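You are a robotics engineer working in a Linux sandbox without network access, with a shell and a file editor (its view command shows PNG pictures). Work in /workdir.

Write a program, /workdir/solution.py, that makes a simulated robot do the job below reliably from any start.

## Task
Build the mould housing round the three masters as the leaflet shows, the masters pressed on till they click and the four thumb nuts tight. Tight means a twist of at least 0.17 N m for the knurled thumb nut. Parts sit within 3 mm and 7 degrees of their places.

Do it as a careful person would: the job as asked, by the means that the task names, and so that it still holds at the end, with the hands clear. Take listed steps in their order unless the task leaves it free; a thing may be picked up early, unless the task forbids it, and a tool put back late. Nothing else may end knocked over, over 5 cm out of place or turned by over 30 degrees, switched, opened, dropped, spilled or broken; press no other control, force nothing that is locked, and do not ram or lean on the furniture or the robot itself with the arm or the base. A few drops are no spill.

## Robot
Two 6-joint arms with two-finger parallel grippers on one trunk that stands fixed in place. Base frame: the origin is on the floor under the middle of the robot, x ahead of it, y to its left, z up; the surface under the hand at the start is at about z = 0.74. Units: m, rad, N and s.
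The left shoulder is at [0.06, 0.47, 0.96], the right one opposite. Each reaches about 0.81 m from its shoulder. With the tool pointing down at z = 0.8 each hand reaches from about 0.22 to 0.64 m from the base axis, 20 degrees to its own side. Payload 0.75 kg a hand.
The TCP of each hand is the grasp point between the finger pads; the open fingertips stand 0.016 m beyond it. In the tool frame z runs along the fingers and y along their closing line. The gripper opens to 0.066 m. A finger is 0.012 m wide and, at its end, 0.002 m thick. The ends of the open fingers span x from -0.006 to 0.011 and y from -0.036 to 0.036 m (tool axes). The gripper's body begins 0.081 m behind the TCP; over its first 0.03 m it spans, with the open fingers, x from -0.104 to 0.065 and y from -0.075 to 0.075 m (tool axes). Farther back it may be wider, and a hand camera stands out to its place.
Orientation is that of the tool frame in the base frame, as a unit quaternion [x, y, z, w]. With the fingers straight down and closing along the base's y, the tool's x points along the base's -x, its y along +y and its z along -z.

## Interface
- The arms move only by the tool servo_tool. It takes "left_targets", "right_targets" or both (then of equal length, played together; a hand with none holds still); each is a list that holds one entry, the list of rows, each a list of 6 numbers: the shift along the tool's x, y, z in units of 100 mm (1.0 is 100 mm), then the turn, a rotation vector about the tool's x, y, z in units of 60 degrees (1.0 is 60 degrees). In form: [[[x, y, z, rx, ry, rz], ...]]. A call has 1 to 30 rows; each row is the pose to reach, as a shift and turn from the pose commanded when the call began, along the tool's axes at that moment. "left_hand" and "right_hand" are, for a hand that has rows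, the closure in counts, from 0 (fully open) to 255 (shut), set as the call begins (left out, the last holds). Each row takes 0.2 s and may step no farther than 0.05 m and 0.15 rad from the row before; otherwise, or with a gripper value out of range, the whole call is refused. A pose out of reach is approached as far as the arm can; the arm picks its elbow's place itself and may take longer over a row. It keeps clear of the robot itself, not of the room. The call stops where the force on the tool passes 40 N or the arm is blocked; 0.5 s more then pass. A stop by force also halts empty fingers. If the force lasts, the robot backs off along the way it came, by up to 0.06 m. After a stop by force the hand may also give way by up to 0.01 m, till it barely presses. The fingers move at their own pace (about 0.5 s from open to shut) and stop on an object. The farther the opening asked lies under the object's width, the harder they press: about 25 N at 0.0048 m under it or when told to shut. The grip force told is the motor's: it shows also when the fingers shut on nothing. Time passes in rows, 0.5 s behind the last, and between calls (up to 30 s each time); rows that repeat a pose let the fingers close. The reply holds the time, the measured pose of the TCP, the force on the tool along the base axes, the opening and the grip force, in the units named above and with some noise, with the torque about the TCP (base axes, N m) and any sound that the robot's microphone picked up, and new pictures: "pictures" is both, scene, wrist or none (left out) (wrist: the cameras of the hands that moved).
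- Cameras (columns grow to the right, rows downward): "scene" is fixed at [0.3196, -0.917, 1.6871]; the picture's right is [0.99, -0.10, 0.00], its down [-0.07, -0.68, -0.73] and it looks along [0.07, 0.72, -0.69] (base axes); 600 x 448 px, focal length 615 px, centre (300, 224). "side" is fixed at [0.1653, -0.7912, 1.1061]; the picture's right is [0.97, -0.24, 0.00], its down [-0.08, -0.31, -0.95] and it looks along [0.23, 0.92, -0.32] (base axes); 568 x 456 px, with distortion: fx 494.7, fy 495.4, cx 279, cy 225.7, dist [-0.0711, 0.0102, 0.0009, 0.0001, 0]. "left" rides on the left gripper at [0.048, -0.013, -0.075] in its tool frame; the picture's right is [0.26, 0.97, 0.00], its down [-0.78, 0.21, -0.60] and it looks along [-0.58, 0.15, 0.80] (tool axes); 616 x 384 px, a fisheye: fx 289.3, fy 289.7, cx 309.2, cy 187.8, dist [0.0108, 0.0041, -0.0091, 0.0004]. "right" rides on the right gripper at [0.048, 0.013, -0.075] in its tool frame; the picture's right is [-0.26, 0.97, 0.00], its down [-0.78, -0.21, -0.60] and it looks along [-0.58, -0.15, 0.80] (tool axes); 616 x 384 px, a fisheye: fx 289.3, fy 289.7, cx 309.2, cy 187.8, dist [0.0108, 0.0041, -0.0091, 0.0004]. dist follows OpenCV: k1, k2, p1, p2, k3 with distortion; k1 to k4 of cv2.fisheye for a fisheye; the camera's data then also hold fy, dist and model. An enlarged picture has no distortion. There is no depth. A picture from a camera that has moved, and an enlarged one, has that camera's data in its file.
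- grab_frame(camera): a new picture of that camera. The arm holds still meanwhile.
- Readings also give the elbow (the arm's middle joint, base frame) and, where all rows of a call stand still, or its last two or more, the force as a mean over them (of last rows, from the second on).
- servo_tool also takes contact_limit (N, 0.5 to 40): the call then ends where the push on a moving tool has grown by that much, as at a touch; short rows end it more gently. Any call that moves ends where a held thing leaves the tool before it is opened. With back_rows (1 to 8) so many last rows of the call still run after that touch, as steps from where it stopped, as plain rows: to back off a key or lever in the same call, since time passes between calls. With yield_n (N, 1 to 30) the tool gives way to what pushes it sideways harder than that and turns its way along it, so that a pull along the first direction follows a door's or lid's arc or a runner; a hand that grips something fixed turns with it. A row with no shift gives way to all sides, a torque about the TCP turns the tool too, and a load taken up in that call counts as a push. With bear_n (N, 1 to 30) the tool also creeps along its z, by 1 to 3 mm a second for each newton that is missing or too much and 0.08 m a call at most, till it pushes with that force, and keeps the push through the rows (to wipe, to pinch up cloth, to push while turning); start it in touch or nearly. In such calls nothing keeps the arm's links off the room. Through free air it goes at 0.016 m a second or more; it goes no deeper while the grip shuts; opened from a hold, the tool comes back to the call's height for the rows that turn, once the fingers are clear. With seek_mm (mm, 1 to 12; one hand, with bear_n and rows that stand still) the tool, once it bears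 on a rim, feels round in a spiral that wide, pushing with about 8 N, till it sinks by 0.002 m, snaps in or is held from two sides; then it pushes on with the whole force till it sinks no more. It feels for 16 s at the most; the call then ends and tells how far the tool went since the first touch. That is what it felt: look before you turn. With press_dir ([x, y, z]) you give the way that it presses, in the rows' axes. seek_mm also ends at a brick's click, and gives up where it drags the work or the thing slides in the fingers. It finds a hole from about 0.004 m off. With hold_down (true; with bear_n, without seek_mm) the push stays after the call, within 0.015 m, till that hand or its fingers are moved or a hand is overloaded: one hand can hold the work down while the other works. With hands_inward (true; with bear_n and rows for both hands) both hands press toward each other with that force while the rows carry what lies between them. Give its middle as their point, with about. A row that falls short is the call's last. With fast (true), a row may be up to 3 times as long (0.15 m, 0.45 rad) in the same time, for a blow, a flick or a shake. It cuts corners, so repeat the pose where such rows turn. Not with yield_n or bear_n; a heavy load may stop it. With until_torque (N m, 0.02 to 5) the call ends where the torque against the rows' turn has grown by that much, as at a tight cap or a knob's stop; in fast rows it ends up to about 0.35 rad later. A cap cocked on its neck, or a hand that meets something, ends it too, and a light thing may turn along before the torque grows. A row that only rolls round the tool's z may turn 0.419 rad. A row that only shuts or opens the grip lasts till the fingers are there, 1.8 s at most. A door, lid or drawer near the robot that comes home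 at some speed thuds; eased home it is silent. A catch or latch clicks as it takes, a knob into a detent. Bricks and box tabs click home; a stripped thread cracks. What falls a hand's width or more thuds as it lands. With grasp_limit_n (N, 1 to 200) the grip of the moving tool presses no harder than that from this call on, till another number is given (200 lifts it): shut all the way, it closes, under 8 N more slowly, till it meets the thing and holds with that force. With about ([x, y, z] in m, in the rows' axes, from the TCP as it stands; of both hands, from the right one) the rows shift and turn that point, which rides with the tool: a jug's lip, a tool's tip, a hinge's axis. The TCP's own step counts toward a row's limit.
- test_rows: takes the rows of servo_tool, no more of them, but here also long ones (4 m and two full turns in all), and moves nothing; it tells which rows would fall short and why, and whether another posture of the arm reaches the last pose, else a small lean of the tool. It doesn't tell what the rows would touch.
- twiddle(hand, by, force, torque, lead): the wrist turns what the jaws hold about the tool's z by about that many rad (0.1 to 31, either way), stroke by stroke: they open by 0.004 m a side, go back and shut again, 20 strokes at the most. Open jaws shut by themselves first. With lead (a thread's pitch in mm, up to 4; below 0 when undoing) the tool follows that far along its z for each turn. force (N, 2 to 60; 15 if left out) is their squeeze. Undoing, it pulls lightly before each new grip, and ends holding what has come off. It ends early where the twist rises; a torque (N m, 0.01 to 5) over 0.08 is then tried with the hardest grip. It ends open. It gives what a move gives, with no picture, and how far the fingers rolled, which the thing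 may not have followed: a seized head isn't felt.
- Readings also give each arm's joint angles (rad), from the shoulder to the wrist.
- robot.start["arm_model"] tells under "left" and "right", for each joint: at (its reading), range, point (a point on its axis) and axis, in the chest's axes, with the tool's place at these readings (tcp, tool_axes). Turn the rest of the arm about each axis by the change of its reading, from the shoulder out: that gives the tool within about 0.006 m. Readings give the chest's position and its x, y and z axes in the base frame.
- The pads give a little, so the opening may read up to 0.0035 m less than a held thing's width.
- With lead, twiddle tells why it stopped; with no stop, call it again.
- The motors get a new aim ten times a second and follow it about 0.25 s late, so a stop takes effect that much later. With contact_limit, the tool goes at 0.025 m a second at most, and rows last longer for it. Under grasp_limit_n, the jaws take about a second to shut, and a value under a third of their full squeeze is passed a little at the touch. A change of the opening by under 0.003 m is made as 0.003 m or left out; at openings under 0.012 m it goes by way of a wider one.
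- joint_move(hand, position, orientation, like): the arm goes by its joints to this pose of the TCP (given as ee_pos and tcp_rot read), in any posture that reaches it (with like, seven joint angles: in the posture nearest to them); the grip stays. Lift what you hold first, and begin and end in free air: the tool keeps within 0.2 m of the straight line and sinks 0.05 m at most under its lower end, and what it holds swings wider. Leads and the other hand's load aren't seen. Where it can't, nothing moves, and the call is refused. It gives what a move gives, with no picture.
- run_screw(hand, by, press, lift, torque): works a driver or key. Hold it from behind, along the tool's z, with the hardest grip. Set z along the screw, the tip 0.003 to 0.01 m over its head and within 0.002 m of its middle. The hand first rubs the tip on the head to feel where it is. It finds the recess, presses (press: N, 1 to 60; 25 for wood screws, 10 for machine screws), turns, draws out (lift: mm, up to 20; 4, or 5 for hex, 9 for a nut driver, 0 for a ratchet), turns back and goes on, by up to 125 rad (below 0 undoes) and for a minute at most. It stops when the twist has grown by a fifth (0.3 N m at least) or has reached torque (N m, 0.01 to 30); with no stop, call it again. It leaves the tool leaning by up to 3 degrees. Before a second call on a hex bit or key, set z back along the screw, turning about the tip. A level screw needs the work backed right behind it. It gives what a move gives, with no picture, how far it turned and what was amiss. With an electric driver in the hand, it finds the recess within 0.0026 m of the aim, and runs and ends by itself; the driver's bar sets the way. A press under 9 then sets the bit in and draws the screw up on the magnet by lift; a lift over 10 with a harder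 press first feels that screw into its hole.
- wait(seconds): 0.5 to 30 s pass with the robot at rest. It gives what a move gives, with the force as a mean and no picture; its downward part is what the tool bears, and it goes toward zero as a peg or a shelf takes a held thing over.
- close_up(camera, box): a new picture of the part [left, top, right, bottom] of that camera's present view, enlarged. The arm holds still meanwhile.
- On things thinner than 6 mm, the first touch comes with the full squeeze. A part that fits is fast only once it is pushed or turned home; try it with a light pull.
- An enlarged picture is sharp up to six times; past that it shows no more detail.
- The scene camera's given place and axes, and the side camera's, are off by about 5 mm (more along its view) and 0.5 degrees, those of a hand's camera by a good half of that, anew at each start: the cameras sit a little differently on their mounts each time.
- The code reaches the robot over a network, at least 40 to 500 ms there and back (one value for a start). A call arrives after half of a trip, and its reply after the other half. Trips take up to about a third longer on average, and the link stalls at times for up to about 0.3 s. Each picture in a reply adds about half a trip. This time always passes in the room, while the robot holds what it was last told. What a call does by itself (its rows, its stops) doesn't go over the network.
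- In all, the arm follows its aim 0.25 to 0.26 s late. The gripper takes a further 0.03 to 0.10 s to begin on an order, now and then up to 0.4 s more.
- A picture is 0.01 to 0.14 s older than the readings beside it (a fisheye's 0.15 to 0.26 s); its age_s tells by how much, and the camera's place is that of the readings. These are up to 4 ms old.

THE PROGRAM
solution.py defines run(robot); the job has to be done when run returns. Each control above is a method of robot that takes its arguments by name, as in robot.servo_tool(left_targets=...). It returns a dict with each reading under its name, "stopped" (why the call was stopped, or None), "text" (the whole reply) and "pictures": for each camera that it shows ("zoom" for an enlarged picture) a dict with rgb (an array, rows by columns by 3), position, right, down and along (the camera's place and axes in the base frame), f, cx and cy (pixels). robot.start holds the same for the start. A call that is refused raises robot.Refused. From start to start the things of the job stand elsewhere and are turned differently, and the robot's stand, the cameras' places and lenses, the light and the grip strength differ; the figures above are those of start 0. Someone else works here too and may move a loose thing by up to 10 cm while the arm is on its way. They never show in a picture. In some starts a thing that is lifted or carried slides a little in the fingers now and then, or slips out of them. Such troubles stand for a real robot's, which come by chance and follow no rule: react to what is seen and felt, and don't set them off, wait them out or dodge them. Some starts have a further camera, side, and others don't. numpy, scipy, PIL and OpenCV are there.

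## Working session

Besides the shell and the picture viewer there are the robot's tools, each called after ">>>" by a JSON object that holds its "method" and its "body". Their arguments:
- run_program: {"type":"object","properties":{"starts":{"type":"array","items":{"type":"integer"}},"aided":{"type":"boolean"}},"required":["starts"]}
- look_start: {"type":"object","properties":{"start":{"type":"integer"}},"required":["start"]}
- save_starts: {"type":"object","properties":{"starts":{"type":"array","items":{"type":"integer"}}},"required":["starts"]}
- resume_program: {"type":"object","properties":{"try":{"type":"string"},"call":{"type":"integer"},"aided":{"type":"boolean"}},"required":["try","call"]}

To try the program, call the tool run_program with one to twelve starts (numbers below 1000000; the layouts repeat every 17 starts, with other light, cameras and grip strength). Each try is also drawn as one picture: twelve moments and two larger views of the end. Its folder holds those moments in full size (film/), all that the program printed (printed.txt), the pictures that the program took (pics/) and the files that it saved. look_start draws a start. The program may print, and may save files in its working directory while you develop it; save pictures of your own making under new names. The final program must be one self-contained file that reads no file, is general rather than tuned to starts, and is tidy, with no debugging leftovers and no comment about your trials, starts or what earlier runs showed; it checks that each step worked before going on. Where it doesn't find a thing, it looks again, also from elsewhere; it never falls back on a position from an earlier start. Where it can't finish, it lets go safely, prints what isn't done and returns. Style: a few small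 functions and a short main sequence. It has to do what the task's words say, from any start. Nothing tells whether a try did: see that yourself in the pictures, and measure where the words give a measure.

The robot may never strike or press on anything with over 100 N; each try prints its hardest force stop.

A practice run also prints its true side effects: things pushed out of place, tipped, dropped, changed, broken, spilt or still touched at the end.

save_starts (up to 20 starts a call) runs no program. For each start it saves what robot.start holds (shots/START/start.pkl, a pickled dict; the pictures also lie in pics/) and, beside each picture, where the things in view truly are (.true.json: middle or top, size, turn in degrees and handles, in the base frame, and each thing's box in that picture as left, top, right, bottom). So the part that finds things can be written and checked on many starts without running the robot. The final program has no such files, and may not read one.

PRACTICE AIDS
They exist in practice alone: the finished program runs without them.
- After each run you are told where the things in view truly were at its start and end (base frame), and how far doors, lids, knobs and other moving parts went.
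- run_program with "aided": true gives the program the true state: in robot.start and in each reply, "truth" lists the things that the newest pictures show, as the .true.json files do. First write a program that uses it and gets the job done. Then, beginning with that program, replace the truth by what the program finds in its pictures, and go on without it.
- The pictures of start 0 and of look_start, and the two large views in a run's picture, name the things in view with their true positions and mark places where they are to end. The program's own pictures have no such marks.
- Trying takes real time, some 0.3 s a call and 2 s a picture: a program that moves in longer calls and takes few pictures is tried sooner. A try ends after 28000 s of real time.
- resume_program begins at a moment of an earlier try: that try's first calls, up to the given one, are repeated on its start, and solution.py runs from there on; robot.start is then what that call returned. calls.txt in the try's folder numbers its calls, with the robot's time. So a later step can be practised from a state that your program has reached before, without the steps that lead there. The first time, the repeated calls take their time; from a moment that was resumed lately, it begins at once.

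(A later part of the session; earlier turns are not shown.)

```bash
cd /workdir && cat src/a_*.py src/d_*.py src/j_*.py
```

```text
import contextlib
import functools
import itertools
import re

import cv2
import numpy as np
from scipy.spatial import ConvexHull
from scipy.spatial.transform import Rotation

MM = 0.001
DEG = np.pi / 180
UP = np.array([0.0, 0.0, 1.0])


class Trouble(Exception):
    """A step did not work out."""


# ---------------------------------------------------------------- rigid motions

def unit(v):
    v = np.asarray(v, float)
    return v / np.maximum(np.linalg.norm(v, axis=-1, keepdims=True), 1e-12)


def pose(p=(0, 0, 0), R=np.eye(3)):
    """The 4 x 4 matrix of a place and a rotation; stacks of either give a stack."""
    p = np.asarray(p, float)
    T = np.zeros(np.broadcast_shapes(p.shape[:-1], R.shape[:-2]) + (4, 4))
    T[..., :3, :3], T[..., :3, 3], T[..., 3, 3] = R, p, 1
    return T


def shift(x=0.0, y=0.0, z=0.0):
    return pose(np.stack(np.broadcast_arrays(x, y, z), -1))


def turn(vector):
    vector = np.asarray(vector, float)
    return pose(R=Rotation.from_rotvec(vector.reshape(-1, 3)).as_matrix().reshape(vector.shape + (3,)))


def rot_x(a):
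    return turn(np.multiply.outer(a, (1, 0, 0)))


def rot_y(a):
    return turn(np.multiply.outer(a, (0, 1, 0)))


def rot_z(a):
    return turn(np.multiply.outer(a, (0, 0, 1)))


def inv(T):
    R = np.swapaxes(T[..., :3, :3], -1, -2)
    return pose(-(R @ T[..., :3, 3:])[..., 0], R)


def apply(T, points):
    points = np.asarray(points, float)
    if points.ndim == 1:
        return T[..., :3, :3] @ points + T[..., :3, 3]
    return points @ np.swapaxes(T[..., :3, :3], -1, -2) + T[..., None, :3, 3]


def about(point, T):
    """The motion T, made about a point instead of the origin."""
    return pose(point) @ T @ pose(-np.asarray(point))


def to_vector(T):
    """Shift and rotation vector of a pose."""
    turns = Rotation.from_matrix(T[..., :3, :3].reshape(-1, 3, 3)).as_rotvec()
    return np.concatenate([T[..., :3, 3], turns.reshape(T.shape[:-2] + (3,))], -1)


def from_vector(v):
    return pose(v[..., :3], turn(v[..., 3:])[..., :3, :3])


def tidied(T):
    """A pose rid of the rounding errors that repeated products build up."""
    return from_vector(to_vector(T))


def between(A, B, shares):
    """Poses at these shares of the straight way from A to B."""
    return A @ from_vector(np.multiply.outer(shares, to_vector(inv(A) @ B)))


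def gap(A, B):
    """Distance and angle between two poses."""
    v = to_vector(inv(A) @ B)
    return np.linalg.norm(v[..., :3], axis=-1), np.linalg.norm(v[..., 3:], axis=-1)


def swing(a, b):
    """The shortest turn that takes direction a to direction b."""
    return turn(unit(np.cross(a, b)) * np.arctan2(np.linalg.norm(np.cross(a, b)), np.dot(a, b)))


def wrap(a, period=2 * np.pi):
    return (a + period / 2) % period - period / 2


def best_of(options):
    """The option whose first entry is the greatest."""
    return max(options, key=lambda option: option[0])


def doubt(shift_mm, turn_deg):
    """Covariance of a pose from its standard deviations, one for all axes or one for each."""
    return np.diag(np.r_[np.ones(3) * shift_mm * MM, np.ones(3) * turn_deg * DEG] ** 2)


def seen_from(T, spread):
    """A covariance given along the base's axes, along those of a pose."""
    turned = np.kron(np.eye(2), T[:3, :3].T)
    return turned @ spread @ turned.T


# ---------------------------------------------------------------- arms

UPPER_ARM, ELBOW_OFFSET, FOREARM, HAND = 0.3, 0.05955, 0.3, 0.19975
JOINT_LOW = np.array([-2.9, -1.7, 0.33, -2.7, 0.2, -2.95])
JOINT_HIGH = np.array([2.9, 1.25, 3.0, 2.7, 2.12, 2.95])
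FRICTION = np.array([[4, 2, 9, 3, 3, 4], [0, 22, 0, 0, 0, 0]]) * 1e-3
WEIGHT = np.array([[0, 2, -6, 0, -2, 0], [0, -52, 0, 0, 0, 0]]) * 1e-3
STIFFNESS = np.array([43, 265, 227, 10.4, 37, 10.4])
OPENING, SIDE_LIMIT, CAMERA_MOUNT = 66 * MM, 0.56, np.array([48.2, -12.8, -74.6]) * MM


def forward(shoulder, q):
    """Tool pose at these six joint angles."""
    q = np.moveaxis(q, -1, 0)
    elbow = pose(shoulder) @ rot_z(q[0]) @ rot_y(q[1]) @ shift(ELBOW_OFFSET, 0, UPPER_ARM)
    wrist = elbow @ rot_y(q[2]) @ rot_z(q[3]) @ shift(z=FOREARM)
    return wrist @ rot_y(q[4]) @ rot_z(q[5]) @ shift(z=HAND)


def backward(shoulder, T):
    """Joint angles for a tool pose, with the elbow up."""
    x, y, z = np.moveaxis(T[..., :3, 3] - HAND * T[..., :3, 2] - shoulder, -1, 0)
    upper, slant = np.hypot(ELBOW_OFFSET, UPPER_ARM), np.arctan2(ELBOW_OFFSET, UPPER_ARM)
    bend = np.arccos(np.clip((x * x + y * y + z * z - upper ** 2 - FOREARM ** 2) / (2 * upper * FOREARM), -1, 1))
    waist = np.arctan2(y, x)
    lift = np.arctan2(np.hypot(x, y), z) - np.arctan2(FOREARM * np.sin(bend), upper + FOREARM * np.cos(bend)) - slant
    R = inv(rot_z(waist) @ rot_y(lift + bend + slant)) @ T
    return np.stack([waist, lift, bend + slant, np.arctan2(R[..., 1, 2], R[..., 0, 2]),
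                     np.arccos(np.clip(R[..., 2, 2], -1, 1)), np.arctan2(R[..., 2, 1], -R[..., 2, 0])], -1)


def corrected(shoulder, T, errors):
    """Where the tool truly is at a reading, given the errors of the joints' zeros and of the shoulder's place."""
    return forward(shoulder + errors[6:], backward(shoulder, T) + errors[:6])


def hand_down(p, roll=0.0, lean=0.0, heading=0.0):
    """The tool pointing down, its camera toward the robot; then rolled, and leaned toward a heading."""
    return pose(p) @ rot_z(heading) @ rot_y(-lean) @ rot_z(roll - heading) @ rot_y(np.pi)


class Arm:
    """One arm. All poses are true ones: the readings and commands are corrected by the joints' offsets."""

    def __init__(self, robot, name, sounds):
        self.robot, self.name, self.sounds = robot, name, sounds
        self.side = 1 if name == "left" else -1
        self.shoulder = np.array([0.06, 0.47 * self.side, 0.96])
        self.errors, self.droop, self.held, self.hold = np.zeros(9), np.zeros(6), None, None
        self.take(robot.start)
        self.aim, self.adrift, self.unlucky = self.read, True, []
        self.lens = View(robot.start["pictures"][name])
        self.eye = inv(self.read) @ self.lens.T
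        self.mount = pose(CAMERA_MOUNT * (1, self.side, 1), self.eye[:3, :3])
        self.bias = pose((self.read - self.lens.T @ inv(self.mount))[:3, 3])

    def listen(self, reply):
        for line in reply["text"].splitlines():
            self.sounds += re.findall("snap|click|pop", line) if line.startswith("heard") else []

    def take(self, reply):
        turned = Rotation.from_quat(reply[self.name + "_tcp_rot"]).as_matrix()
        self.reply, self.read = reply, pose(reply[self.name + "_ee_pos"], turned)
        self.listen(reply)

    def corrected(self, T):
        return corrected(self.shoulder, T, self.errors)

    @property
    def tool(self):
        return self.corrected(self.read)

    @property
    def target(self):
        return self.corrected(self.aim)

    @property
    def width(self):
        return self.reply[self.name + "_width"]

    @property
    def load(self):
        return self.reply[self.name + "_force"][2]

    @property
    def holding(self):
        return self.held is not None and self.width > 0.35 * self.held.kind.widths.min()

    @property
    def fingers(self):
        return finger_shape(round(self.width / 2 / MM))

    def joints(self, T):
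        return backward(self.shoulder + self.errors[6:], T) - self.errors[:6]

    def slack(self, T):
        """How far the joints stay from their limits, and the wrist from the table's side; below zero is out of reach."""
        q = self.joints(T)
        beside = SIDE_LIMIT - abs(T[..., 1, 3] - HAND * T[..., 1, 2])
        return np.minimum(np.minimum(q - JOINT_LOW, JOINT_HIGH - q).min(-1), 10 * beside)

    def play(self, poses, opening=None, fast=False):
        """Command a run of poses, one for each row; tells whether it ran to its end."""
        options = {"fast": True} if fast else {}
        if opening is not None:
            options[self.name + "_hand"] = int(round(255 * np.clip(1 - opening / OPENING, 0, 1)))
        stops = np.r_[[self.aim], forward(self.shoulder, self.joints(np.reshape(poses, (-1, 4, 4))))]
        steps, angles = gap(stops[:-1], stops[1:])
        counts = np.maximum(steps / 0.048, angles / (0.44 if fast else 0.145)).astype(int) + 1
        aims = np.concatenate([between(a, b, np.arange(1, n + 1) / n) for a, b, n in zip(stops, stops[1:], counts)])
        for part in np.array_split(aims, (len(aims) + 20) // 21):
            rows = to_vector(inv(self.aim) @ part) / np.repeat([0.1, np.pi / 3], 3)
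            self.take(self.robot.servo_tool(**{self.name + "_targets": [rows.tolist()]}, **options))
            if self.reply["stopped"]:
                self.aim, self.adrift = self.read, True
                return False
            self.aim = part[-1]
        return True

    def drive(self, joints, opening=None, fast=False):
        return self.play(forward(self.shoulder + self.errors[6:], joints + self.errors[:6]), opening, fast)

    def follow(self, poses, opening=None, rest=1, free=True, fast=False):
        """Go through poses, commanding each joint ahead by as much as friction and weight hold it back."""
        q = self.joints(np.r_[[self.tool], poses])
        reach = np.hypot(*(poses[:, :3, 3] - HAND * poses[:, :3, 2] - self.shoulder)[:, :2].T)[:, None]
        friction, weight = (base + reach * rate for base, rate in (FRICTION, WEIGHT))
        sense = np.tanh(np.diff(q, axis=0) / 0.004)
        ahead = q[1:] + friction * sense + weight + self.droop
        done = self.drive(np.r_[ahead, ahead[[-1] * rest]], opening, fast)
        if done and free and len(poses) > 4:
            self.droop += np.clip(q[-1] - self.joints(self.tool), -0.01, 0.01) * (0, 0.3, 0.3, 0, 0.2, 0)
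        return done

    def rates(self, point):
        """How a point on the tool moves, and how the tool turns, for each joint."""
        tool = self.tool
        moved = forward(self.shoulder + self.errors[6:], self.joints(tool) + self.errors[:6] + 1e-6 * np.eye(6))
        return np.c_[apply(moved, point) - apply(tool, point), to_vector(moved @ inv(tool))[:, 3:]].T / 1e-6

    def grip(self, opening):
        return self.play(self.target, opening)

    def zero(self):
        """Make the commanded pose a known one."""
        turned = Rotation.from_matrix(self.aim[:3, :3]).as_quat()
        self.take(self.robot.joint_move(hand=self.name, position=self.aim[:3, 3].tolist(), orientation=turned.tolist(),
                                        like=list(self.reply[self.name + "_joint angles"])))
        self.adrift = False

    def way(self, start, end, step=0.04, angle=0.13):
        """Poses along the even motion of all joints from one pose to another."""
        shoulder = self.shoulder + self.errors[6:]
        q = backward(shoulder, np.array([start, end]))
        count = 1
        while True:
            poses = forward(shoulder, np.linspace(q[0], q[1], count + 1))
            steps, angles = gap(poses[:-1], poses[1:])
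            excess = max(steps.max() / step, angles.max() / angle)
            if excess <= 1:
                return poses[1:]
            count = int(np.ceil(count * excess))

    def view(self, reply, camera):
        """A picture with the camera's true place and the fingers before it; it also tells how far the arm has crept."""
        view = View(reply["pictures"][camera])
        self.read = self.bias @ view.T @ inv(self.mount)
        self.listen(reply)
        view.read, view.T, view.screens = self.read, self.tool @ self.eye, [(self.fingers, self.tool)]
        return view

    def look(self, points=None, margin=12):
        """A picture, enlarged round the points if some are given."""
        if points is None:
            return self.view(self.robot.grab_frame(camera=self.name), self.name)
        pixels = np.clip(self.lens.project(apply(inv(self.tool @ self.eye), points)), 0, self.lens.size)
        distance = np.linalg.norm(np.mean(points, 0) - (self.tool @ self.eye)[:3, 3])
        half = np.clip(max(np.ptp(pixels, axis=0).max() / 2 + margin, 13 / distance), 55, 170)
        middle = np.clip((pixels.min(0) + pixels.max(0)) / 2, half, self.lens.size - half)
        box = [int(edge) for edge in np.r_[middle - half, middle + half]]
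        return self.view(self.robot.close_up(camera=self.name, box=box), "zoom")


# ---------------------------------------------------------------- fine motions

class Approach:
    """Toward a goal along a line in short steps, steered by the readings so that given points keep to that line."""

    EASE = np.array([1.3, 2, 3, 10, 10, 12]) * 1e-3

    def __init__(self, arm, goal, points=(FINGERTIP,), axis=UP):
        self.arm, self.goal, self.points, self.axis = arm, goal, np.array(points), axis
        self.focus, self.at_ease = self.points.mean(0), None
        self.across = np.eye(3) - np.outer(axis, axis)

    @property
    def miss(self):
        return (apply(self.goal, self.focus) - apply(self.arm.tool, self.focus)) @ self.across

    @property
    def height(self):
        return (apply(self.arm.tool, self.focus) - apply(self.goal, self.focus)) @ self.axis

    @property
    def stray(self):
        return np.linalg.norm((apply(self.arm.tool, self.points) - apply(self.goal, self.points)) @ self.across, axis=1).max()

    @property
    def floor(self):
        """The lowest level, from just under the goal upward, that the joints allow."""
        levels = np.arange(-5, 20) * MM
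        return levels[np.argmax(self.arm.slack(pose(np.outer(levels, self.axis)) @ self.goal) > 0.025)]

    @property
    def lag(self):
        return self.arm.joints(self.arm.target) - self.arm.joints(self.arm.tool)

    def command(self, changes):
        if not self.arm.drive(self.arm.joints(self.arm.target) + changes):
            raise Trouble("the " + self.arm.name + " arm was stopped")

    def step(self, rise, gain=0.6):
        """Move along the line; sideways it is mostly the wrist that steers, as it has the least friction."""
        along, rates = np.eye(3) - self.across, self.arm.rates(self.focus)
        miss = np.r_[self.miss, to_vector(self.goal @ inv(self.arm.tool))[3:]]
        care = (np.kron(np.diag([1, 0]), self.across / (0.3 * MM) ** 2 + along / (2 * MM) ** 2)
                + np.kron(np.diag([0, 1]), self.across / (0.45 * DEG) ** 2 + along / (0.15 * DEG) ** 2))
        steer = np.linalg.solve(rates.T @ care @ rates + np.diag(self.EASE ** -2), rates.T @ care @ miss)
        self.command(gain * steer + np.linalg.solve(rates, np.r_[rise * self.axis, 0, 0, 0]))

    def push(self, force, rows=1):
        """Have the joints' springs add a force to what the hand bears on."""
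        if self.at_ease is None:
            self.at_ease = self.lag
        self.command(np.outer(np.arange(1, rows + 1) / rows, force @ self.arm.rates(self.focus)[:3] / STIFFNESS))

    def ease(self):
        """Take the push off again, slowly."""
        if self.at_ease is not None:
            self.command(np.outer(np.linspace(0.2, 1, 5), self.at_ease - self.lag))
        self.at_ease = None

    def swoop(self, level, opening=None):
        """Go to a level without steering."""
        end = pose(level * self.axis) @ self.goal
        count = int(max(gap(self.arm.tool, end) / np.array([10 * MM, 0.1]))) + 2
        if not self.arm.follow(between(self.arm.tool, end, np.arange(1, count + 1) / count), opening):
            raise Trouble("the " + self.arm.name + " arm was stopped")

    def sink(self, level, step=3 * MM, leeway=np.inf):
        """Go on to a level, pausing to line up when farther than leeway off; tells whether nothing was in the way."""
        mark, idle, pauses, free = self.height, 0, 8, np.clip(self.arm.load, 1.5, 4)
        while self.height > level + 0.7 * MM:
            touching = self.arm.load > free + 2
            pause = pauses > 0 and self.stray > leeway and not touching
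            drop = 0 if pause else np.clip(self.height - level, 1.2 * MM, step)
            self.step(-drop, 0.2 if touching else 0.7 if pause else 0.6)
            idle, pauses = idle + drop, pauses - pause
            if self.height < mark - 0.8 * MM:
                mark, idle, free = self.height, 0, min(max(self.arm.load, 1.5), free + 0.5)
            if self.arm.load > free + 8 or idle > 5 * MM and self.arm.load > free + 3.5 or idle > 16 * MM:
                self.step(idle + 2 * MM, 0)
                return False
        return True

    def line_up(self, tolerance, tries=7):
        for _ in range(tries):
            if self.stray < tolerance:
                break
            self.step(0, 0.7)

    def climb(self, level):
        for _ in range(20):
            if self.height > level:
                break
            self.step((8 if self.arm.load > -2 else 4.5) * MM)


# ---------------------------------------------------------------- picking and placing

def match(views, shape, T, spread, covers, turns):
    """Fit a shape near a pose, searching a little wider, and in these turns, if it does not match well at once."""
    fit = fit_pose(views, shape, T, spread, covers, (24, 14, 7, 4))
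    if fit.support >= FAIR_MATCH:
        return fit
    variances, axes = np.linalg.eigh(spread[:3, :3])
    slides = np.mgrid[0:1, -8:9, -8:9].reshape(3, -1).T * 0.5 * np.sqrt(variances) @ (T[:3, :3] @ axes).T
    starts = [slid(views, shape, T @ turned, slides, 4, covers)[1] for turned in turns]
    fits = [fit_pose(views, shape, start, spread, covers, (14, 7, 4)) for start in starts]
    return best_of([(fit.support + 0.05, fit)] + [(other.support, other) for other in fits])[1]


def sight(bench, arm, thing, spread, turns=(np.eye(4),)):
    """Refine a thing's pose in a new picture; tells whether it matched."""
    view = arm.look(thing.corners, 25)
    if arm.held is thing:
        thing.T = arm.tool @ arm.hold
    fit = match([view], thing.kind.shape, thing.T, spread, screens(bench, thing.T, thing), turns)
    debug_fit(bench, arm, view, thing, fit)
    if fit.support > GOOD_MATCH:
        thing.T = fit.T
    return fit.support > GOOD_MATCH


def sight_lying(bench, arm, thing):
    """Refine the pose of a thing that lies on the ground."""
    tilt = 1.5 if gap(settled(bench, thing.kind, thing.T), thing.T)[1] < 2 * DEG else 5
    turns = inv(thing.T) @ about(thing.T[:3, 3], rot_z(np.array([0, -15, 15, -30, 30]) * DEG)) @ thing.T
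    if not sight(bench, arm, thing, seen_from(thing.T, doubt((3, 3, tilt / 2), (tilt, tilt, 5))), turns):
        raise Trouble("the " + thing.kind.name + " is not where it was")


def track_plate(bench, views, spread=2 * MM, turns=(np.eye(4),)):
    """Measure anew where the plate stands, as it can slide: by the frame once that is on, and then by itself."""
    fits, leeway = [], np.inf
    for frame in [thing for thing in bench.things if thing.kind is FRAME and thing.slot] + [None]:
        shape, T = (FRAME.shape, frame.T) if frame else (PLATE, bench.plate)
        covers = [(thing.kind.shape, thing.T) for thing in bench.things if thing is not frame]
        fits.append(match(views, shape, T, doubt((spread / MM,) * 2 + (0.02,), (0.005, 0.005, spread / 3 / MM)), covers, turns))
        debug_plate(bench, views[0], fits[-1], covers, shape)
        if fits[-1].support > FAIR_MATCH and gap(fits[-1].T, T)[0] < leeway:
            bench.move_plate(fits[-1].T @ inv(T) @ bench.plate)
            spread, turns, leeway = 1.2 * MM, (), 2.4 * MM
    if max(fit.support for fit in fits) < GOOD_MATCH and fits[0].count > 40:
        raise Trouble("the base plate is not where it was")


def look_at_slot(bench, arm, slot):
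    size = np.maximum(slot.kind.half[:2].max(), 35 * MM) / MM
    track_plate(bench, [arm.look(apply(bench.plate, slot.T[:3, 3]) + block((-size, size), (-size, size), (-35, 0)))])


def inspect(bench, arm):
    """Measure how the part sits in the fingers."""
    thing = arm.held
    thing.T = arm.tool @ arm.hold
    turns = inv(arm.hold) @ about(PINCH, rot_y(np.array([0, -10, 10, -20, 20, -32, 32]) * DEG)) @ arm.hold
    if not arm.holding or not sight(bench, arm, thing, seen_from(arm.hold, doubt((1.5, 0.4, 1.5), (1, 4, 1))), turns):
        raise Trouble("the " + thing.kind.name + " is not seen in the hand")
    arm.hold = inv(arm.tool) @ thing.T


def close_on(arm, thing, like, number):
    """Shut the fingers on a thing, which comes to lie square and midway between them."""
    kind = thing.kind
    arm.grip(0)
    arm.grip(0)
    if abs(arm.width + 1.5 * MM - kind.widths[number]) > 3.5 * MM:
        raise Trouble("the fingers missed the " + kind.name)
    hold = inv(arm.tool) @ thing.T @ kind.likes[like]
    pinch = hold @ kind.grasps[number] @ pose(PINCH)
    squared = about(pinch[:3, 3], swing(pinch[:3, 1], (0, 1, 0)))
    arm.held, arm.hold = thing, shift(y=-pinch[1, 3]) @ squared @ hold


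def pick(bench, arm, thing, skew, like, number):
    kind = thing.kind
    expected = thing.T @ kind.likes[like]
    park(bench, bench.other(arm))
    top = thing.corners[:, 2].max() - apply(expected @ kind.grasps[number], FINGERTIP)[2]
    travel(bench, arm, raised(arm, skewed(thing, expected @ kind.grasps[number], skew), top + 18 * MM), kind.widths[number] + 2 * SPARE)
    sight_lying(bench, arm, thing)
    like = gap(thing.T @ kind.likes, expected)[1].argmin()
    approach = Approach(arm, skewed(thing, thing.T @ kind.likes[like] @ kind.grasps[number], skew))
    approach.swoop(top + 4 * MM)
    approach.sink(6 * MM, 6 * MM)
    approach.sink(0 if top > 4 * MM else -3 * MM)
    if approach.height > 3 * MM:
        approach.swoop(top + 18 * MM)
        raise Trouble("the fingers cannot get round the " + kind.name)
    approach.line_up(1.2 * MM, 3)
    close_on(arm, thing, like, number)
    approach.climb(14 * MM if kind in WALLS else 4 * MM)
    approach.swoop(35 * MM)
    inspect(bench, arm)


def let_go(bench, arm, spare=SPARE):
    """Open the fingers and draw them up clear of the part."""
    thing, approach = arm.held, Approach(arm, arm.tool)
    thing.T, arm.held = arm.tool @ arm.hold, None
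    arm.follow(arm.tool[None], arm.width + 1.5 * MM + 2 * spare, 2)
    top = thing.corners[:, 2].max() - apply(arm.tool, FINGERTIP)[2]
    approach.climb(min(top, 12 * MM))
    approach.swoop(top + 20 * MM)


def bring(bench, arm, T):
    """Carry the part to a pose and see how it sits in the fingers."""
    travel(bench, arm, T @ inv(arm.hold))
    inspect(bench, arm)


def unveiling(arm, T, point):
    """A pose of the held part, moved aside as far as it takes for the camera to see a point past it."""
    camera = inv(arm.hold) @ arm.eye
    for U in pose(np.outer(np.arange(0, 36, 5) * MM, unit((T @ camera)[:3, 1] * (1, 1, 0)))) @ T:
        if arm.slack(U @ inv(arm.hold)) > 0.02 and not arm.held.kind.shape.hides(camera[:3, 3], apply(inv(U), [point]), 3 * MM)[0]:
            return U
    return T


def lowering(arm, T):
    """The approach that takes the held part down to a pose, steered by its lowest points."""
    corners = arm.held.kind.shape.corners
    heights = apply(T, corners)[:, 2]
    return Approach(arm, T @ inv(arm.hold), apply(arm.hold, corners[heights < heights.min() + 2 * MM]))


def put_down(bench, arm, T):
    bring(bench, arm, shift(z=20 * MM) @ T)
    thing, approach = arm.held, lowering(arm, T)
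    approach.swoop(7 * MM)
    approach.sink(-4 * MM)
    if approach.height > 5 * MM:
        raise Trouble("the " + thing.kind.name + " does not get down to the board")
    let_go(bench, arm)
    thing.T = settled(bench, thing.kind, thing.T)
    sight_lying(bench, arm, thing)


def hand_over(bench, giver, T, like, number):
    """Pass a wall to the other hand in the air."""
    taker, thing = bench.other(giver), giver.held
    grasp = thing.kind.likes[like] @ thing.kind.grasps[number]
    bring(bench, giver, T)
    travel(bench, taker, thing.T @ grasp @ shift(z=-45 * MM), 24 * MM)
    sight(bench, taker, thing, doubt(1.5, 1))
    goal = thing.T @ grasp
    approach = Approach(taker, goal, axis=-goal[:3, 2])
    approach.swoop(8 * MM)
    approach.line_up(2 * MM, 3)
    approach.swoop(0)
    approach.line_up(1 * MM, 4)
    close_on(taker, thing, like, number)
    giver.held = None
    giver.grip(giver.width + 21 * MM)
    Approach(giver, giver.tool, axis=-giver.tool[:3, 2]).swoop(50 * MM)
    park(bench, giver)
    inspect(bench, taker)
    return taker


def on_stud(bench, arm, slot, leeway):
    """Whether the nut in the fingers is seen to sit on the tip of its stud."""
    look_at_slot(bench, arm, slot)
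    inspect(bench, arm)
    offset = apply(inv(bench.plate), arm.held.T[:3, 3]) - slot.T[:3, 3]
    return np.hypot(*offset[:2]) < leeway and abs(offset[2]) < leeway + 0.5 * MM


def insert(bench, arm, slot, seat):
    """Lower the part into its slot, lifting it and aiming anew each time it catches."""
    bench.sounds.clear()
    nut = slot.kind is NUT
    for attempt in range(8):
        aside = rot_z(2.4 * attempt)[:3, 0] * 0.45 * MM * np.sqrt(max(attempt - 1, 0))
        above = shift(z=slot.entry + 20 * MM) @ bench.plate @ seat
        bring(bench, arm, unveiling(arm, above, apply(bench.plate, seat[:3, 3]) - 5 * MM * UP) if nut else above)
        look_at_slot(bench, arm, slot)
        approach = lowering(arm, pose(aside) @ bench.plate @ seat)
        floor = approach.floor if slot.slide else -5 * MM
        approach.swoop(slot.entry + 10 * MM)
        approach.sink(slot.entry + 2.5 * MM, 2 * MM)
        approach.line_up(0.5 * MM)
        debug_step(approach, "gate")
        if approach.sink(slot.entry - (6 if nut else 4) * MM, 1.5 * MM, 0.8 * MM if nut else np.inf) and not nut:
            approach.sink(min(max(floor + 5 * MM, 6 * MM), slot.entry), 7 * MM)
            approach.sink(floor, 2.5 * MM)
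        debug_step(approach, "end")
        if on_stud(bench, arm, slot, (1.3 + 0.2 * attempt) * MM) if nut else approach.height < floor + 7.2 * MM:
            return approach
        approach.climb(slot.entry + 3 * MM)
    raise Trouble("the " + slot.kind.name + " does not go in")


def clicked(bench):
    """Whether a master was heard to go home, and not to come off again."""
    return bench.sounds[-1:] in (["snap"], ["click"])


def push_till_click(bench, approach, most):
    """Push down harder and harder, and sideways against the way that the master tips, till it clicks or slips."""
    lowest = approach.height - 3 * MM
    for _ in range(most // 4 + 3):
        if clicked(bench) or approach.height < lowest or np.linalg.norm(approach.miss) > 5 * MM:
            break
        approach.push(0.5 * approach.miss / MM - np.clip(most - approach.arm.load, 0, 4) * UP)
        debug_step(approach, "press")
    approach.ease()


def prodding(arm, relief, point, leans):
    """Poses of the shut hand with its tip on a point, and how badly each suits a push straight down."""
    turns = rot_z(np.arange(24)[:, None] * 15 * DEG) @ rot_y(np.pi + np.r_[0, leans, np.negative(leans)] * DEG)
    poses = pose(point) @ turns.reshape(-1, 4, 4) @ pose(-FINGERTIP)
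    askew = abs(np.cross(unit((point - arm.shoulder) * (1, 1, 0)), poses[:, :3, 2])[:, 2])
    return poses, strain(arm, relief, shift(z=5 * MM) @ poses, 0) + 8 * askew


def press_home(bench, thing):
    """Press a master on with the shut fingers on its top."""
    kind, relief, top = thing.kind, bench.relief(thing), thing.kind.half[2] * UP
    poses, costs = map(np.array, zip(*(prodding(arm, relief, apply(thing.T, top), (10, 20, 30, 40)) for arm in bench.arms)))
    costs += 8 * (1 + poses[..., 2, 2]) + [np.dot((3, 0.15), gap(arm.tool, poses[0])) for arm in bench.arms]
    side, number = np.unravel_index(costs.argmin(), costs.shape)
    arm, hold = bench.arms[side], pose(-apply(thing.T, top)) @ poses[side, number]
    park(bench, bench.other(arm))
    travel(bench, arm, shift(z=22 * MM) @ poses[side, number], 30 * MM)
    if not sight(bench, arm, thing, doubt((1.5, 1.5, 0.3), (1.5, 1.5, 0.01 if kind.round else 2))):
        raise Trouble("the " + kind.name + " is not seen on its peg")
    approach = Approach(arm, pose(apply(thing.T, top)) @ hold)
    approach.swoop(13 * MM, 0)
    approach.sink(5.5 * MM)
    approach.line_up(0.5 * MM, 4)
    approach.sink(-3 * MM, 2 * MM)
    push_till_click(bench, approach, 32)
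    approach.climb(approach.height + 3 * MM)
    approach.swoop(25 * MM)
```

```bash
cd /workdir && cat src/k_*.py src/m_*.py src/g_*.py
```

```text
# ---------------------------------------------------------------- screwing the nuts down

PITCH, NUT_SEAT, FRAME_TOP, NUT_OPENING = 0.8 * MM, 57.5 * MM, 51 * MM, 38 * MM
TIGHT, WRIST_FRICTION, HOLD_DOWN, TURN = 0.17, 0.11, 20, 2 * np.pi


def longest_run(flags):
    edges = np.flatnonzero(np.diff(np.r_[0, flags, 0])).reshape(-1, 2)
    return slice(*max(edges, key=np.ptp, default=(0, 0)))


def stroke_arc(bench, arm, thing, step=2.5 * DEG):
    """The best clockwise sweep of grasps round a nut's axis: the first grasp, from the nut's middle, and the angle."""
    relief, seated, options = bench.relief(thing), shift(*thing.T[:2, 3], bench.plate[2, 3] + NUT_SEAT), []
    for grasp, _, _ in grasps(0, [(0, 0, 0.5)], (0, 15, 25, 35, 42, 48, 54)):
        lean = round(np.arccos(min(-grasp[2, 2], 1)) / DEG)
        arc = rot_z(-np.arange(0, 2 * TURN, step)) @ grasp @ shift(0 if lean else 3 * MM)
        joints = arm.joints(seated @ arc)
        fine = (arm.slack(seated @ arc) > 0.04) & (arm.slack(shift(z=25 * MM) @ seated @ arc) > 0) & (joints[:, 2] > 0.5)
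        fine[1:] &= abs(np.diff(joints, axis=0)).max(1) < 3.3 * step
        fine[fine] = relief.room(shift(z=-1.5 * MM) @ seated @ arc[fine], hand_points(19)) == 3
        run = longest_run(fine)
        spare = max(run.stop - run.start - 1 - int(168 * DEG / step), 0)
        span = (run.stop - run.start - 1 - spare) * step
        options.append((span * np.exp(-lean / 60), arc[run.start + spare // 2], span))
    _, first, span = best_of(options)
    if span < 15 * DEG:
        raise Trouble("the " + arm.name + " hand cannot turn the nut")
    return first, span


def hold_down(bench, arm, sweep):
    """Press the housing onto the board with the shut fingers on the frame, clear of the other hand's sweep."""
    poses, costs = prodding(arm, bench.relief(), apply(bench.plate, (0, 72 * MM * arm.side, FRAME_TOP)), (15, 30, 45, 55))
    poses, costs = poses[np.isfinite(costs)], costs[np.isfinite(costs)]
    spare = np.min([hand_gap(T, 19, poses) for T in sweep], 0, initial=60 * MM) - 20 * MM
    if not (spare > 0).any():
        raise Trouble("the " + arm.name + " hand cannot hold the housing down")
    approach = Approach(arm, poses[np.argmin(costs + 30 * MM / np.maximum(spare, 1e-9))])
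    travel(bench, arm, shift(z=25 * MM) @ approach.goal, 0)
    approach.swoop(0)
    approach.push(-HOLD_DOWN * UP, 5)
    debug_step(approach, "hold")
    if arm.load < HOLD_DOWN / 2 or approach.height < -7 * MM:
        raise Trouble("the " + arm.name + " hand misses the frame")
    return approach


class Strokes:
    """One hand at a nut on its stud: it grips, turns along an arc, lets go and goes back."""

    def __init__(self, bench, arm, slot):
        self.bench, self.arm, self.slot, self.thing = bench, arm, slot, slot.thing
        self.first, self.span = stroke_arc(bench, arm, slot.thing)
        self.at, self.count, self.idle = self.span / 2, 0, [WRIST_FRICTION] * 2
        self.pace = np.clip(5 / max(np.hypot(*self.first[:2, 2]), 0.1), 7.6, 23) * DEG

    def pose(self, at):
        return pose(self.thing.T[:3, 3]) @ rot_z(-at) @ self.first

    def look(self):
        if not sight(self.bench, self.arm, self.thing, doubt((2.5, 2.5, 0.7), (0.3, 0.3, 0.01))):
            raise Trouble("the nut is not seen on its stud")

    def arrive(self):
        look_at_slot(self.bench, self.arm, self.slot)
        self.look()
        if not sits(self.bench, self.thing, self.slot):
            raise Trouble("the nut is beside its stud")
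        approach = Approach(self.arm, self.pose(self.at))
        approach.swoop(10 * MM)
        approach.sink(0.5 * MM, 4 * MM)

    def move(self, end, opening=None):
        """Go to a place on the arc; if the grip is to change, the fingers first get time for that."""
        stops = np.linspace(self.at, end, int(abs(end - self.at) / self.pace) + 2)
        fast, self.at = abs(stops[1] - stops[0]) > 8 * DEG, end
        stops = np.r_[stops[:1].repeat(0 if opening is None else 2), stops[1:]]
        if not self.arm.follow(self.pose(stops), opening, free=bool(opening), fast=fast):
            raise Trouble("the " + self.arm.name + " arm was stopped at the nut")

    def regrip(self):
        self.move(0, NUT_OPENING)
        if self.count % max(round(TURN / self.span), 2) == 0:
            self.look()
        approach, self.count = Approach(self.arm, self.pose(0)), self.count + 1
        debug_step(approach, "regrip")
        if approach.height < -3 * MM:
            approach.climb(-2.5 * MM)
        if approach.height > 2.5 * MM:
            approach.sink(1 * MM)
        approach.line_up(2 * MM, 2)

    def turn(self, angle):
        """Turn the nut on; gives the twist that then works against the turn, beyond the friction of the joints."""
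        if not self.count or self.at > self.span - 4 * DEG or Approach(self.arm, self.pose(self.at)).stray > 4.5 * MM:
            self.regrip()
        angle = min(angle, self.span - self.at)
        self.move(self.at + angle, None if self.at else 0)
        if self.arm.width < 19 * MM:
            raise Trouble("the " + self.arm.name + " hand has lost the nut")
        self.slot.turned += angle
        self.thing.T = shift(z=-angle * PITCH / TURN * (self.slot.turned < 6 * TURN)) @ self.thing.T
        moment = self.arm.reply[self.arm.name + "_moment"][2]
        if self.slot.turned < 5 * TURN:
            self.idle.append(moment)
        debug_turn(self)
        return moment - np.median(self.idle)

    def tighten(self):
        """Whole strokes while the nut is far from the frame, shorter ones then, and small ones once it bears."""
        while self.slot.turned + self.span < 5.3 * TURN:
            self.turn(self.span)
        twists, efforts, limit = [], 0, max(self.slot.turned, 5 * TURN) + 4 * TURN
        while self.slot.turned < limit and efforts < 60:
            bears = max(twists[-7:], default=0) > 0.09
            twists.append(self.turn((9 if bears else 43) * DEG))
            efforts += bears
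            wanted = TIGHT + 0.07 * np.clip(1.5 - efforts / 20, 0, 1)
            if twists[-1] >= wanted and max(twists[:-1], default=0) >= wanted - 0.04:
                debug_wrench(self, twists)
                return
        raise Trouble("the nut does not get tight")

    def leave(self):
        self.arm.follow(self.arm.tool[None], NUT_OPENING, 2)
        Approach(self.arm, self.arm.tool).swoop(25 * MM)


def screw_down(bench, slot):
    """With the other hand holding the housing, run a nut down and tighten it."""
    arm = bench.arms[int(slot.T[1, 3] < 0)]
    strokes = Strokes(bench, arm, slot)
    park(bench, bench.other(arm))
    travel(bench, arm, shift(z=25 * MM) @ strokes.pose(strokes.at), NUT_OPENING)
    holder = hold_down(bench, bench.other(arm), strokes.pose(np.linspace(0, strokes.span, 16)))
    strokes.arrive()
    strokes.tighten()
    strokes.leave()
    strokes.look()
    holder.ease()
    holder.swoop(25 * MM)


# ---------------------------------------------------------------- the job

def get_ready(bench):
    """Find the base plate, calibrate both arms on it and find all the parts."""
    left, right = bench.arms
    park(bench, right)
    bench.calibration = Calibration(bench.arms, find_plate(bench, left))
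    bench.board = bench.plate = bench.calibration.plate
    for arm in bench.arms:
        park(bench, bench.other(arm))
        calibrate(bench, arm)
    take_stock(bench)


def loose(bench, kind):
    return [thing for thing in bench.things if thing.kind is kind and thing.slot is None]


def fit_between_posts(bench, slot):
    """Set a wall's slot midway between its two posts as they truly stand."""
    posts = apply(inv(bench.plate), [thing.T[:3, 3] for thing in bench.things if thing.kind is POST])
    ends = apply(slot.T, np.outer((1, -1), (0, slot.kind.half[1], 0)))
    a, b = posts[np.linalg.norm(posts - ends[:, None], axis=2).argmin(1)]
    slot.T = shift(*(a + b)[:2] / 2, slot.T[2, 3]) @ rot_z(np.arctan2(*(a - b)[1::-1]) - np.pi / 2)


def move_aside(bench, thing):
    """Lay a part down somewhere else, where it is in nobody's way and easy to take."""
    plan = Plan(bench, thing, next(slot for slot in bench.slots[::-1] if slot.kind is thing.kind), detour=True)
    cost, arm, *grasp = plan.first_grasp()
    debug_plan(thing, cost, arm, *grasp)
    if cost < np.inf:
        pick(bench, arm, thing, *grasp)
        put_down(bench, arm, plan.next_move(arm)[1])
    return cost < np.inf


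def fetch_early(bench):
    """Bring forward the parts that the growing housing would shut off from the hands."""
    for thing in loose(bench, POST) + loose(bench, NUT):
        if thing.T[0, 3] < bench.plate[0, 3] - 0.06 or gap(thing.T, bench.plate)[0] > 0.2:
            continue
        last = max(k for k, slot in enumerate(bench.slots) if slot.kind is thing.kind)
        to_come = [Thing(slot.kind, bench.plate @ slot.T) for slot in bench.slots[:last] if slot.thing is None]
        now, later = (pick_costs(bench, bench.relief(thing, also=also), thing).min() for also in ([], to_come))
        if later > now + 3:
            move_aside(bench, thing)


def make_room(bench, thing):
    """Move aside the loose neighbour that is most in the way of grasping a part; tells whether there was one."""
    near = [t for t in bench.things if t is not thing and t.slot is None and t.kind.topple and gap(t.T, thing.T)[0] < 0.15]
    near.sort(key=lambda t: -np.isfinite(pick_costs(bench, bench.relief(thing, t), thing)).sum())
    return any(move_aside(bench, t) for t in near[:2])


def carry(bench, thing, slot):
    """Take a part into its slot, gripping it anew on the way as often as it takes; gives the last approach."""
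    for _ in range(7):
        if not any(arm.held for arm in bench.arms):
            plan = Plan(bench, thing, slot)
            cost, arm, *grasp = plan.first_grasp()
            debug_plan(thing, cost, arm, *grasp)
            if cost == np.inf and make_room(bench, thing):
                continue
            if cost == np.inf:
                break
            pick(bench, arm, thing, *grasp)
        move, goal = plan.next_move(arm)
        debug_move(arm, move, goal)
        if move == "seat":
            return insert(bench, arm, slot, goal)
        if move == "pass":
            arm = hand_over(bench, arm, *goal)
        else:
            put_down(bench, arm, goal)
    raise Trouble("no way is found to take the " + thing.kind.name + " to its place")


def seat(bench, slot):
    """Put a part into its slot, let it go and see that it stays."""
    if not loose(bench, slot.kind):
        raise Trouble("no " + slot.kind.name + " is found")
    fetch_early(bench)
    things = loose(bench, slot.kind)
    thing = things[0] if len(things) == 1 else min(things, key=lambda thing: Plan(bench, thing, slot).first_grasp()[0])
    approach, slot.turned = carry(bench, thing, slot), 0
    if slot.kind in MASTERS:
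        push_till_click(bench, approach, 24)
    let_go(bench, approach.arm)
    if slot.kind is NUT:
        look_at_slot(bench, approach.arm, slot)
    seats = bench.plate @ slot.T @ thing.kind.likes
    thing.T = seats[gap(seats, thing.T)[1].argmin()]
    if not sight(bench, approach.arm, thing, doubt((1.2, 1.2, 0.8), (0.3, 0.3, 2))) or not sits(bench, thing, slot):
        raise Trouble("the " + slot.kind.name + " is not seen in its place")
    return thing


def fill(bench, slot):
    """One line of the leaflet: the part in its place and, if it is to be, pressed on or screwed tight."""
    if slot.kind in WALLS:
        fit_between_posts(bench, slot)
    slot.thing = next((thing for thing in loose(bench, slot.kind) if sits(bench, thing, slot)), None) or seat(bench, slot)
    slot.thing.slot = slot
    if slot.kind in MASTERS and not clicked(bench):
        press_home(bench, slot.thing)
        if not clicked(bench):
            raise Trouble("the " + slot.kind.name + " does not click")
    if slot.kind is NUT:
        screw_down(bench, slot)
    slot.done = True


def set_aside(bench, arm):
    """Lay what a hand still holds on the nearest free place that it can reach."""
    thing = arm.held
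    Approach(arm, arm.tool).climb(25 * MM)
    relief, level = bench.relief(thing), settled(bench, thing.kind, arm.tool @ arm.hold)
    level = pose((0, 0, level[2, 3] - apply(level, thing.kind.shape.corners)[:, 2].min()), level[:3, :3])
    poses = (free_spots(bench, relief)[:, None] @ rot_z(np.arange(24) * 15 * DEG) @ level).reshape(-1, 4, 4)
    costs = strain(arm, relief, poses @ inv(arm.hold), arm.width) + 9 * (relief.room(shift(z=MM) @ poses, thing.kind.shape.skin(4 * MM)) < 3)
    put_down(bench, arm, poses[costs.argmin()])


def free_hands(bench):
    """Let go of everything safely and take both hands out of the way."""
    for arm in sorted(bench.arms, key=lambda arm: -arm.width):
        if arm.holding:
            with contextlib.suppress(Trouble):
                set_aside(bench, arm)
        arm.held = None
        if gap(arm.tool, rest_pose(arm))[0] > 0.03:
            arm.grip(min(arm.width + 14 * MM, OPENING) if arm.width > MM else 0)
            arm.follow(arm.way(arm.tool, raised(arm, arm.tool, 0.06), 10 * MM), free=False)
    for arm in sorted(bench.arms, key=lambda arm: -arm.tool[2, 3]):
        park(bench, arm)


def persist(bench, step, *arguments, tries=5):
    """Do a step; after a mishap free the hands, look at everything anew and try again."""
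    for arm in bench.arms:
        arm.unlucky.clear()
    for attempt in range(tries):
        try:
            if attempt:
                free_hands(bench)
            if attempt and not bench.blind:
                take_stock(bench)
            return step(bench, *arguments)
        except (Trouble, bench.robot.Refused) as trouble:
            print("Mishap:", trouble)
            for arm in bench.arms:
                arm.unlucky.append(arm.tool)
            debug_trouble(bench)
    raise Trouble("too many mishaps")


def run(robot):
    bench = Bench(robot)
    try:
        persist(bench, get_ready, tries=3)
        for slot in bench.slots:
            persist(bench, fill, slot)
    except Trouble:
        print("Not done:", ", ".join(slot.kind.name for slot in bench.slots if not slot.done))
    with contextlib.suppress(Trouble):
        persist(bench, free_hands, tries=2)


# ---------------------------------------------------------------- moving about

class Bench:
    """The two arms and what is known of the things before them."""

    def __init__(self, robot):
        self.robot, self.sounds = robot, []
        self.arms = [Arm(robot, name, self.sounds) for name in ("left", "right")]
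        self.things, self.slots, self.blind, self.calibration = [], leaflet(), True, None
        self.board = self.plate = shift(0.47, 0, PLATE_HEIGHT)

    def move_plate(self, T):
        for thing in self.things:
            if thing.slot is not None:
                thing.T = tidied(T @ inv(self.plate) @ thing.T)
        self.plate = tidied(T)

    def other(self, arm):
        return self.arms[arm is self.arms[0]]

    def relief(self, *without, also=()):
        held = [arm.held for arm in self.arms]
        things = [thing for thing in self.things if thing not in without and thing not in held]
        return Relief(self.board, self.plate, things + list(also), self.leaflet_edge(), self.blind)

    def leaflet_edge(self):
        """How far the hands may go toward the leaflet, all along the board: farther where a part lies out there."""
        y = np.arange(-0.6, 0.6, 0.01)
        edge = np.full_like(y, LEAFLET_EDGE * MM)
        for thing in self.things:
            x, middle = apply(inv(self.board), thing.T[:3, 3])[:2]
            edge = np.maximum(edge, min(x + 0.035, 0.21) - 0.4 * np.maximum(abs(y - middle) - 0.03, 0))
        return y, edge


def screens(bench, T, thing=None):
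    """What may hide a thing at a pose: the racks, other things close to it, and the fingers that hold it."""
    near = [t for t in bench.things if t is not thing and np.linalg.norm(t.T[:3, 3] - T[:3, 3]) < 0.13]
    hands = [(arm.fingers, arm.tool) for arm in bench.arms if thing and arm.held is thing]
    return [(t.kind.shape, t.T) for t in near] + [(FITTINGS, bench.board)] + hands


def load_points(arm):
    points = hand_points(round(arm.width / 2 / MM))
    if arm.held is None:
        return points
    return np.r_[points, apply(arm.hold, arm.held.kind.shape.skin(4 * MM))]


def hand_gap(tool, half_opening, poses):
    """How far a hand at each of these poses stays from one at the tool's pose."""
    points = apply(inv(tool) @ poses, np.r_[PALM.skin(25 * MM), finger_shape(6).skin(20 * MM)])
    return np.minimum(PALM.distance(points), finger_shape(half_opening).distance(points)).min(-1)


def rest_pose(arm):
    return hand_down((0.22, 0.44 * arm.side, 1.0))


def raised(arm, T, height):
    """A pose this much higher, drawn in toward the shoulder as far as the arm's reach demands."""
    inward = unit((arm.shoulder - T[:3, 3]) * (1, 1, 0))
    poses = pose(height * UP + np.outer(np.arange(0, 0.1, 0.005), inward)) @ T
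    return poses[np.argmax(arm.slack(poses) > 0.02)]


def route(bench, arm, goal):
    """A clear way to a pose: straight by the joints, or over the top."""
    relief, points, start = bench.relief(), load_points(arm), arm.tool
    best, far = (0, None), np.hypot(*(goal - start)[:2, 3]) > 0.04
    least = [max(bench.board[2, 3] + LOOSE_TOP - apply(T, points)[:, 2].min(), 0) * far for T in (start, goal)]
    for rise, drop in np.add(sorted(itertools.product((0, 0.03, 0.06, 0.1, 0.16), repeat=2), key=sum), least):
        stops = [start] + [raised(arm, T, h) for T, h in ((start, rise), (goal, drop)) if h] + [goal]
        fine = np.concatenate([arm.way(a, b, 8 * MM, 0.05) for a, b in zip(stops, stops[1:])])
        room = relief.room(fine, points)
        inner = relief.room(shift(z=-10 * MM) @ fine, points)[4:-4]
        level = room.min() and room.min() + min(inner, default=3)
        if level > best[0]:
            best = level, stops
        if level >= min(room[0], room[-1]) + 3:
            break
    if not best[0]:
        raise Trouble("no clear way for the " + arm.name + " arm")
    return np.concatenate([arm.way(a, b) for a, b in zip(best[1], best[1][1:])])


def travel(bench, arm, goal, opening=None):
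    if not arm.follow(route(bench, arm, goal), opening, 2) or gap(arm.tool, goal)[0] > 28 * MM:
        raise Trouble("the " + arm.name + " arm was stopped on its way")


def park(bench, arm):
    if gap(arm.tool, rest_pose(arm))[0] > 0.03:
        travel(bench, arm, rest_pose(arm))
    if arm.adrift:
        arm.zero()


def viewpoints(bench, arm, point, distances, leans=(0, 20, 40)):
    """Poses within reach and clear of everything in which the camera sees a point just past the fingertips."""
    heading = np.arctan2(*(point - arm.shoulder)[1::-1])
    poses = np.array([hand_down((0, 0, 0), heading + roll * DEG, lean * DEG, heading + side * DEG)
                      for roll in range(-150, 151, 30) for lean in leans for side in (-50, 0, 50)[lean == 0:3 - (lean == 0)]])
    sight = unit(FINGERTIP - arm.eye[:3, 3])
    poses = np.concatenate([pose(point - apply(poses, arm.eye[:3, 3] + distance * sight)) @ poses for distance in distances])
    poses = poses[arm.slack(poses) > 0.08]
    return poses[bench.relief().room(shift(z=-10 * MM) @ poses, load_points(arm)) == 3]


def find_plate(bench, arm):
    """Look down from one place after another till the plate is seen, stripe and all."""
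    for x, y, roll in [(0.3, 0.15, 0), (0.4, 0.2, -0.4), (0.28, 0.05, 0.3), (0.36, 0.33, -0.8), (0.42, 0.1, -1.2)]:
        T = hand_down((x, y * arm.side, 1.06), roll * arm.side, 0.15, -0.7 * arm.side)
        if arm.slack(T) < 0:
            continue
        travel(bench, arm, T)
        view = arm.look()
        guess = spot_plate(view)
        fits = [sight_plate(view, guess @ rot_z(half_turn)) for half_turn in (0, np.pi)]
        stripes = [apply(fit.T, np.linspace((-62.5, -50, 0), (-62.5, 50, 0), 21) * MM) for fit in fits]
        reds = [(view.clear(s) & (tone_level(view.sample(view.pixels(s)), "red") > 30)).sum() for s in stripes]
        if max(reds) > 7 and fits[np.argmax(reds)].support > 0.55:
            return fits[np.argmax(reds)].T
    raise Trouble("the base plate is not found")


def calibrate(bench, arm, count=8):
    """Sight the plate from postures that differ as much as possible, and solve for the arm's errors."""
    poses = viewpoints(bench, arm, bench.plate[:3, 3], (0.21, 0.26), (0, 15, 30, 45))
    joints = arm.joints(poses) * (3, 3, 3, 2, 2, 1)
    chosen = [np.argmin(abs(joints[:, 5]))]
    while len(chosen) < count:
        chosen.append(np.linalg.norm(joints[:, None] - joints[chosen], axis=2).min(1).argmax())
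    views = []
    for T in poses[sorted(chosen, key=lambda k: joints[k, 5])]:
        travel(bench, arm, T)
        views.append(arm.look(apply(arm.tool, arm.fingers.corners[arm.fingers.corners[:, 2] > 0]), 35))
    fits = [sight_plate(view, bench.plate) for view in views]
    good = [(view, fit) for view, fit in zip(views, fits) if fit.support > 0.55]
    if len(good) < count / 2 + 1:
        raise Trouble("the plate is seen too seldom to calibrate the " + arm.name + " arm")
    for view, fit in good:
        bench.calibration.add(arm, view, fit)
    bench.calibration.eyes[bench.arms.index(arm)] = fit_fingers(arm, views[::3])
    bench.calibration.solve()
    bench.board = bench.plate = bench.calibration.plate


def overview(bench, arm, x, y, distance=0.3):
    """A wide picture round a place of the board, as much from above as the arm can."""
    poses = viewpoints(bench, arm, apply(bench.board, (x * MM, y * MM, -BOARD_DEPTH * MM)), (distance,), (0, 12, 24, 36))
    if not len(poses):
        return []
    cameras = poses @ arm.eye
    cost = 3 * cameras[:, 2, 2] + abs(cameras[:, 0, 0]) + 0.2 * abs(arm.joints(poses) - arm.joints(arm.tool)).max(1)
    travel(bench, arm, poses[cost.argmin()], OPENING)
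    return [arm.look()]
```

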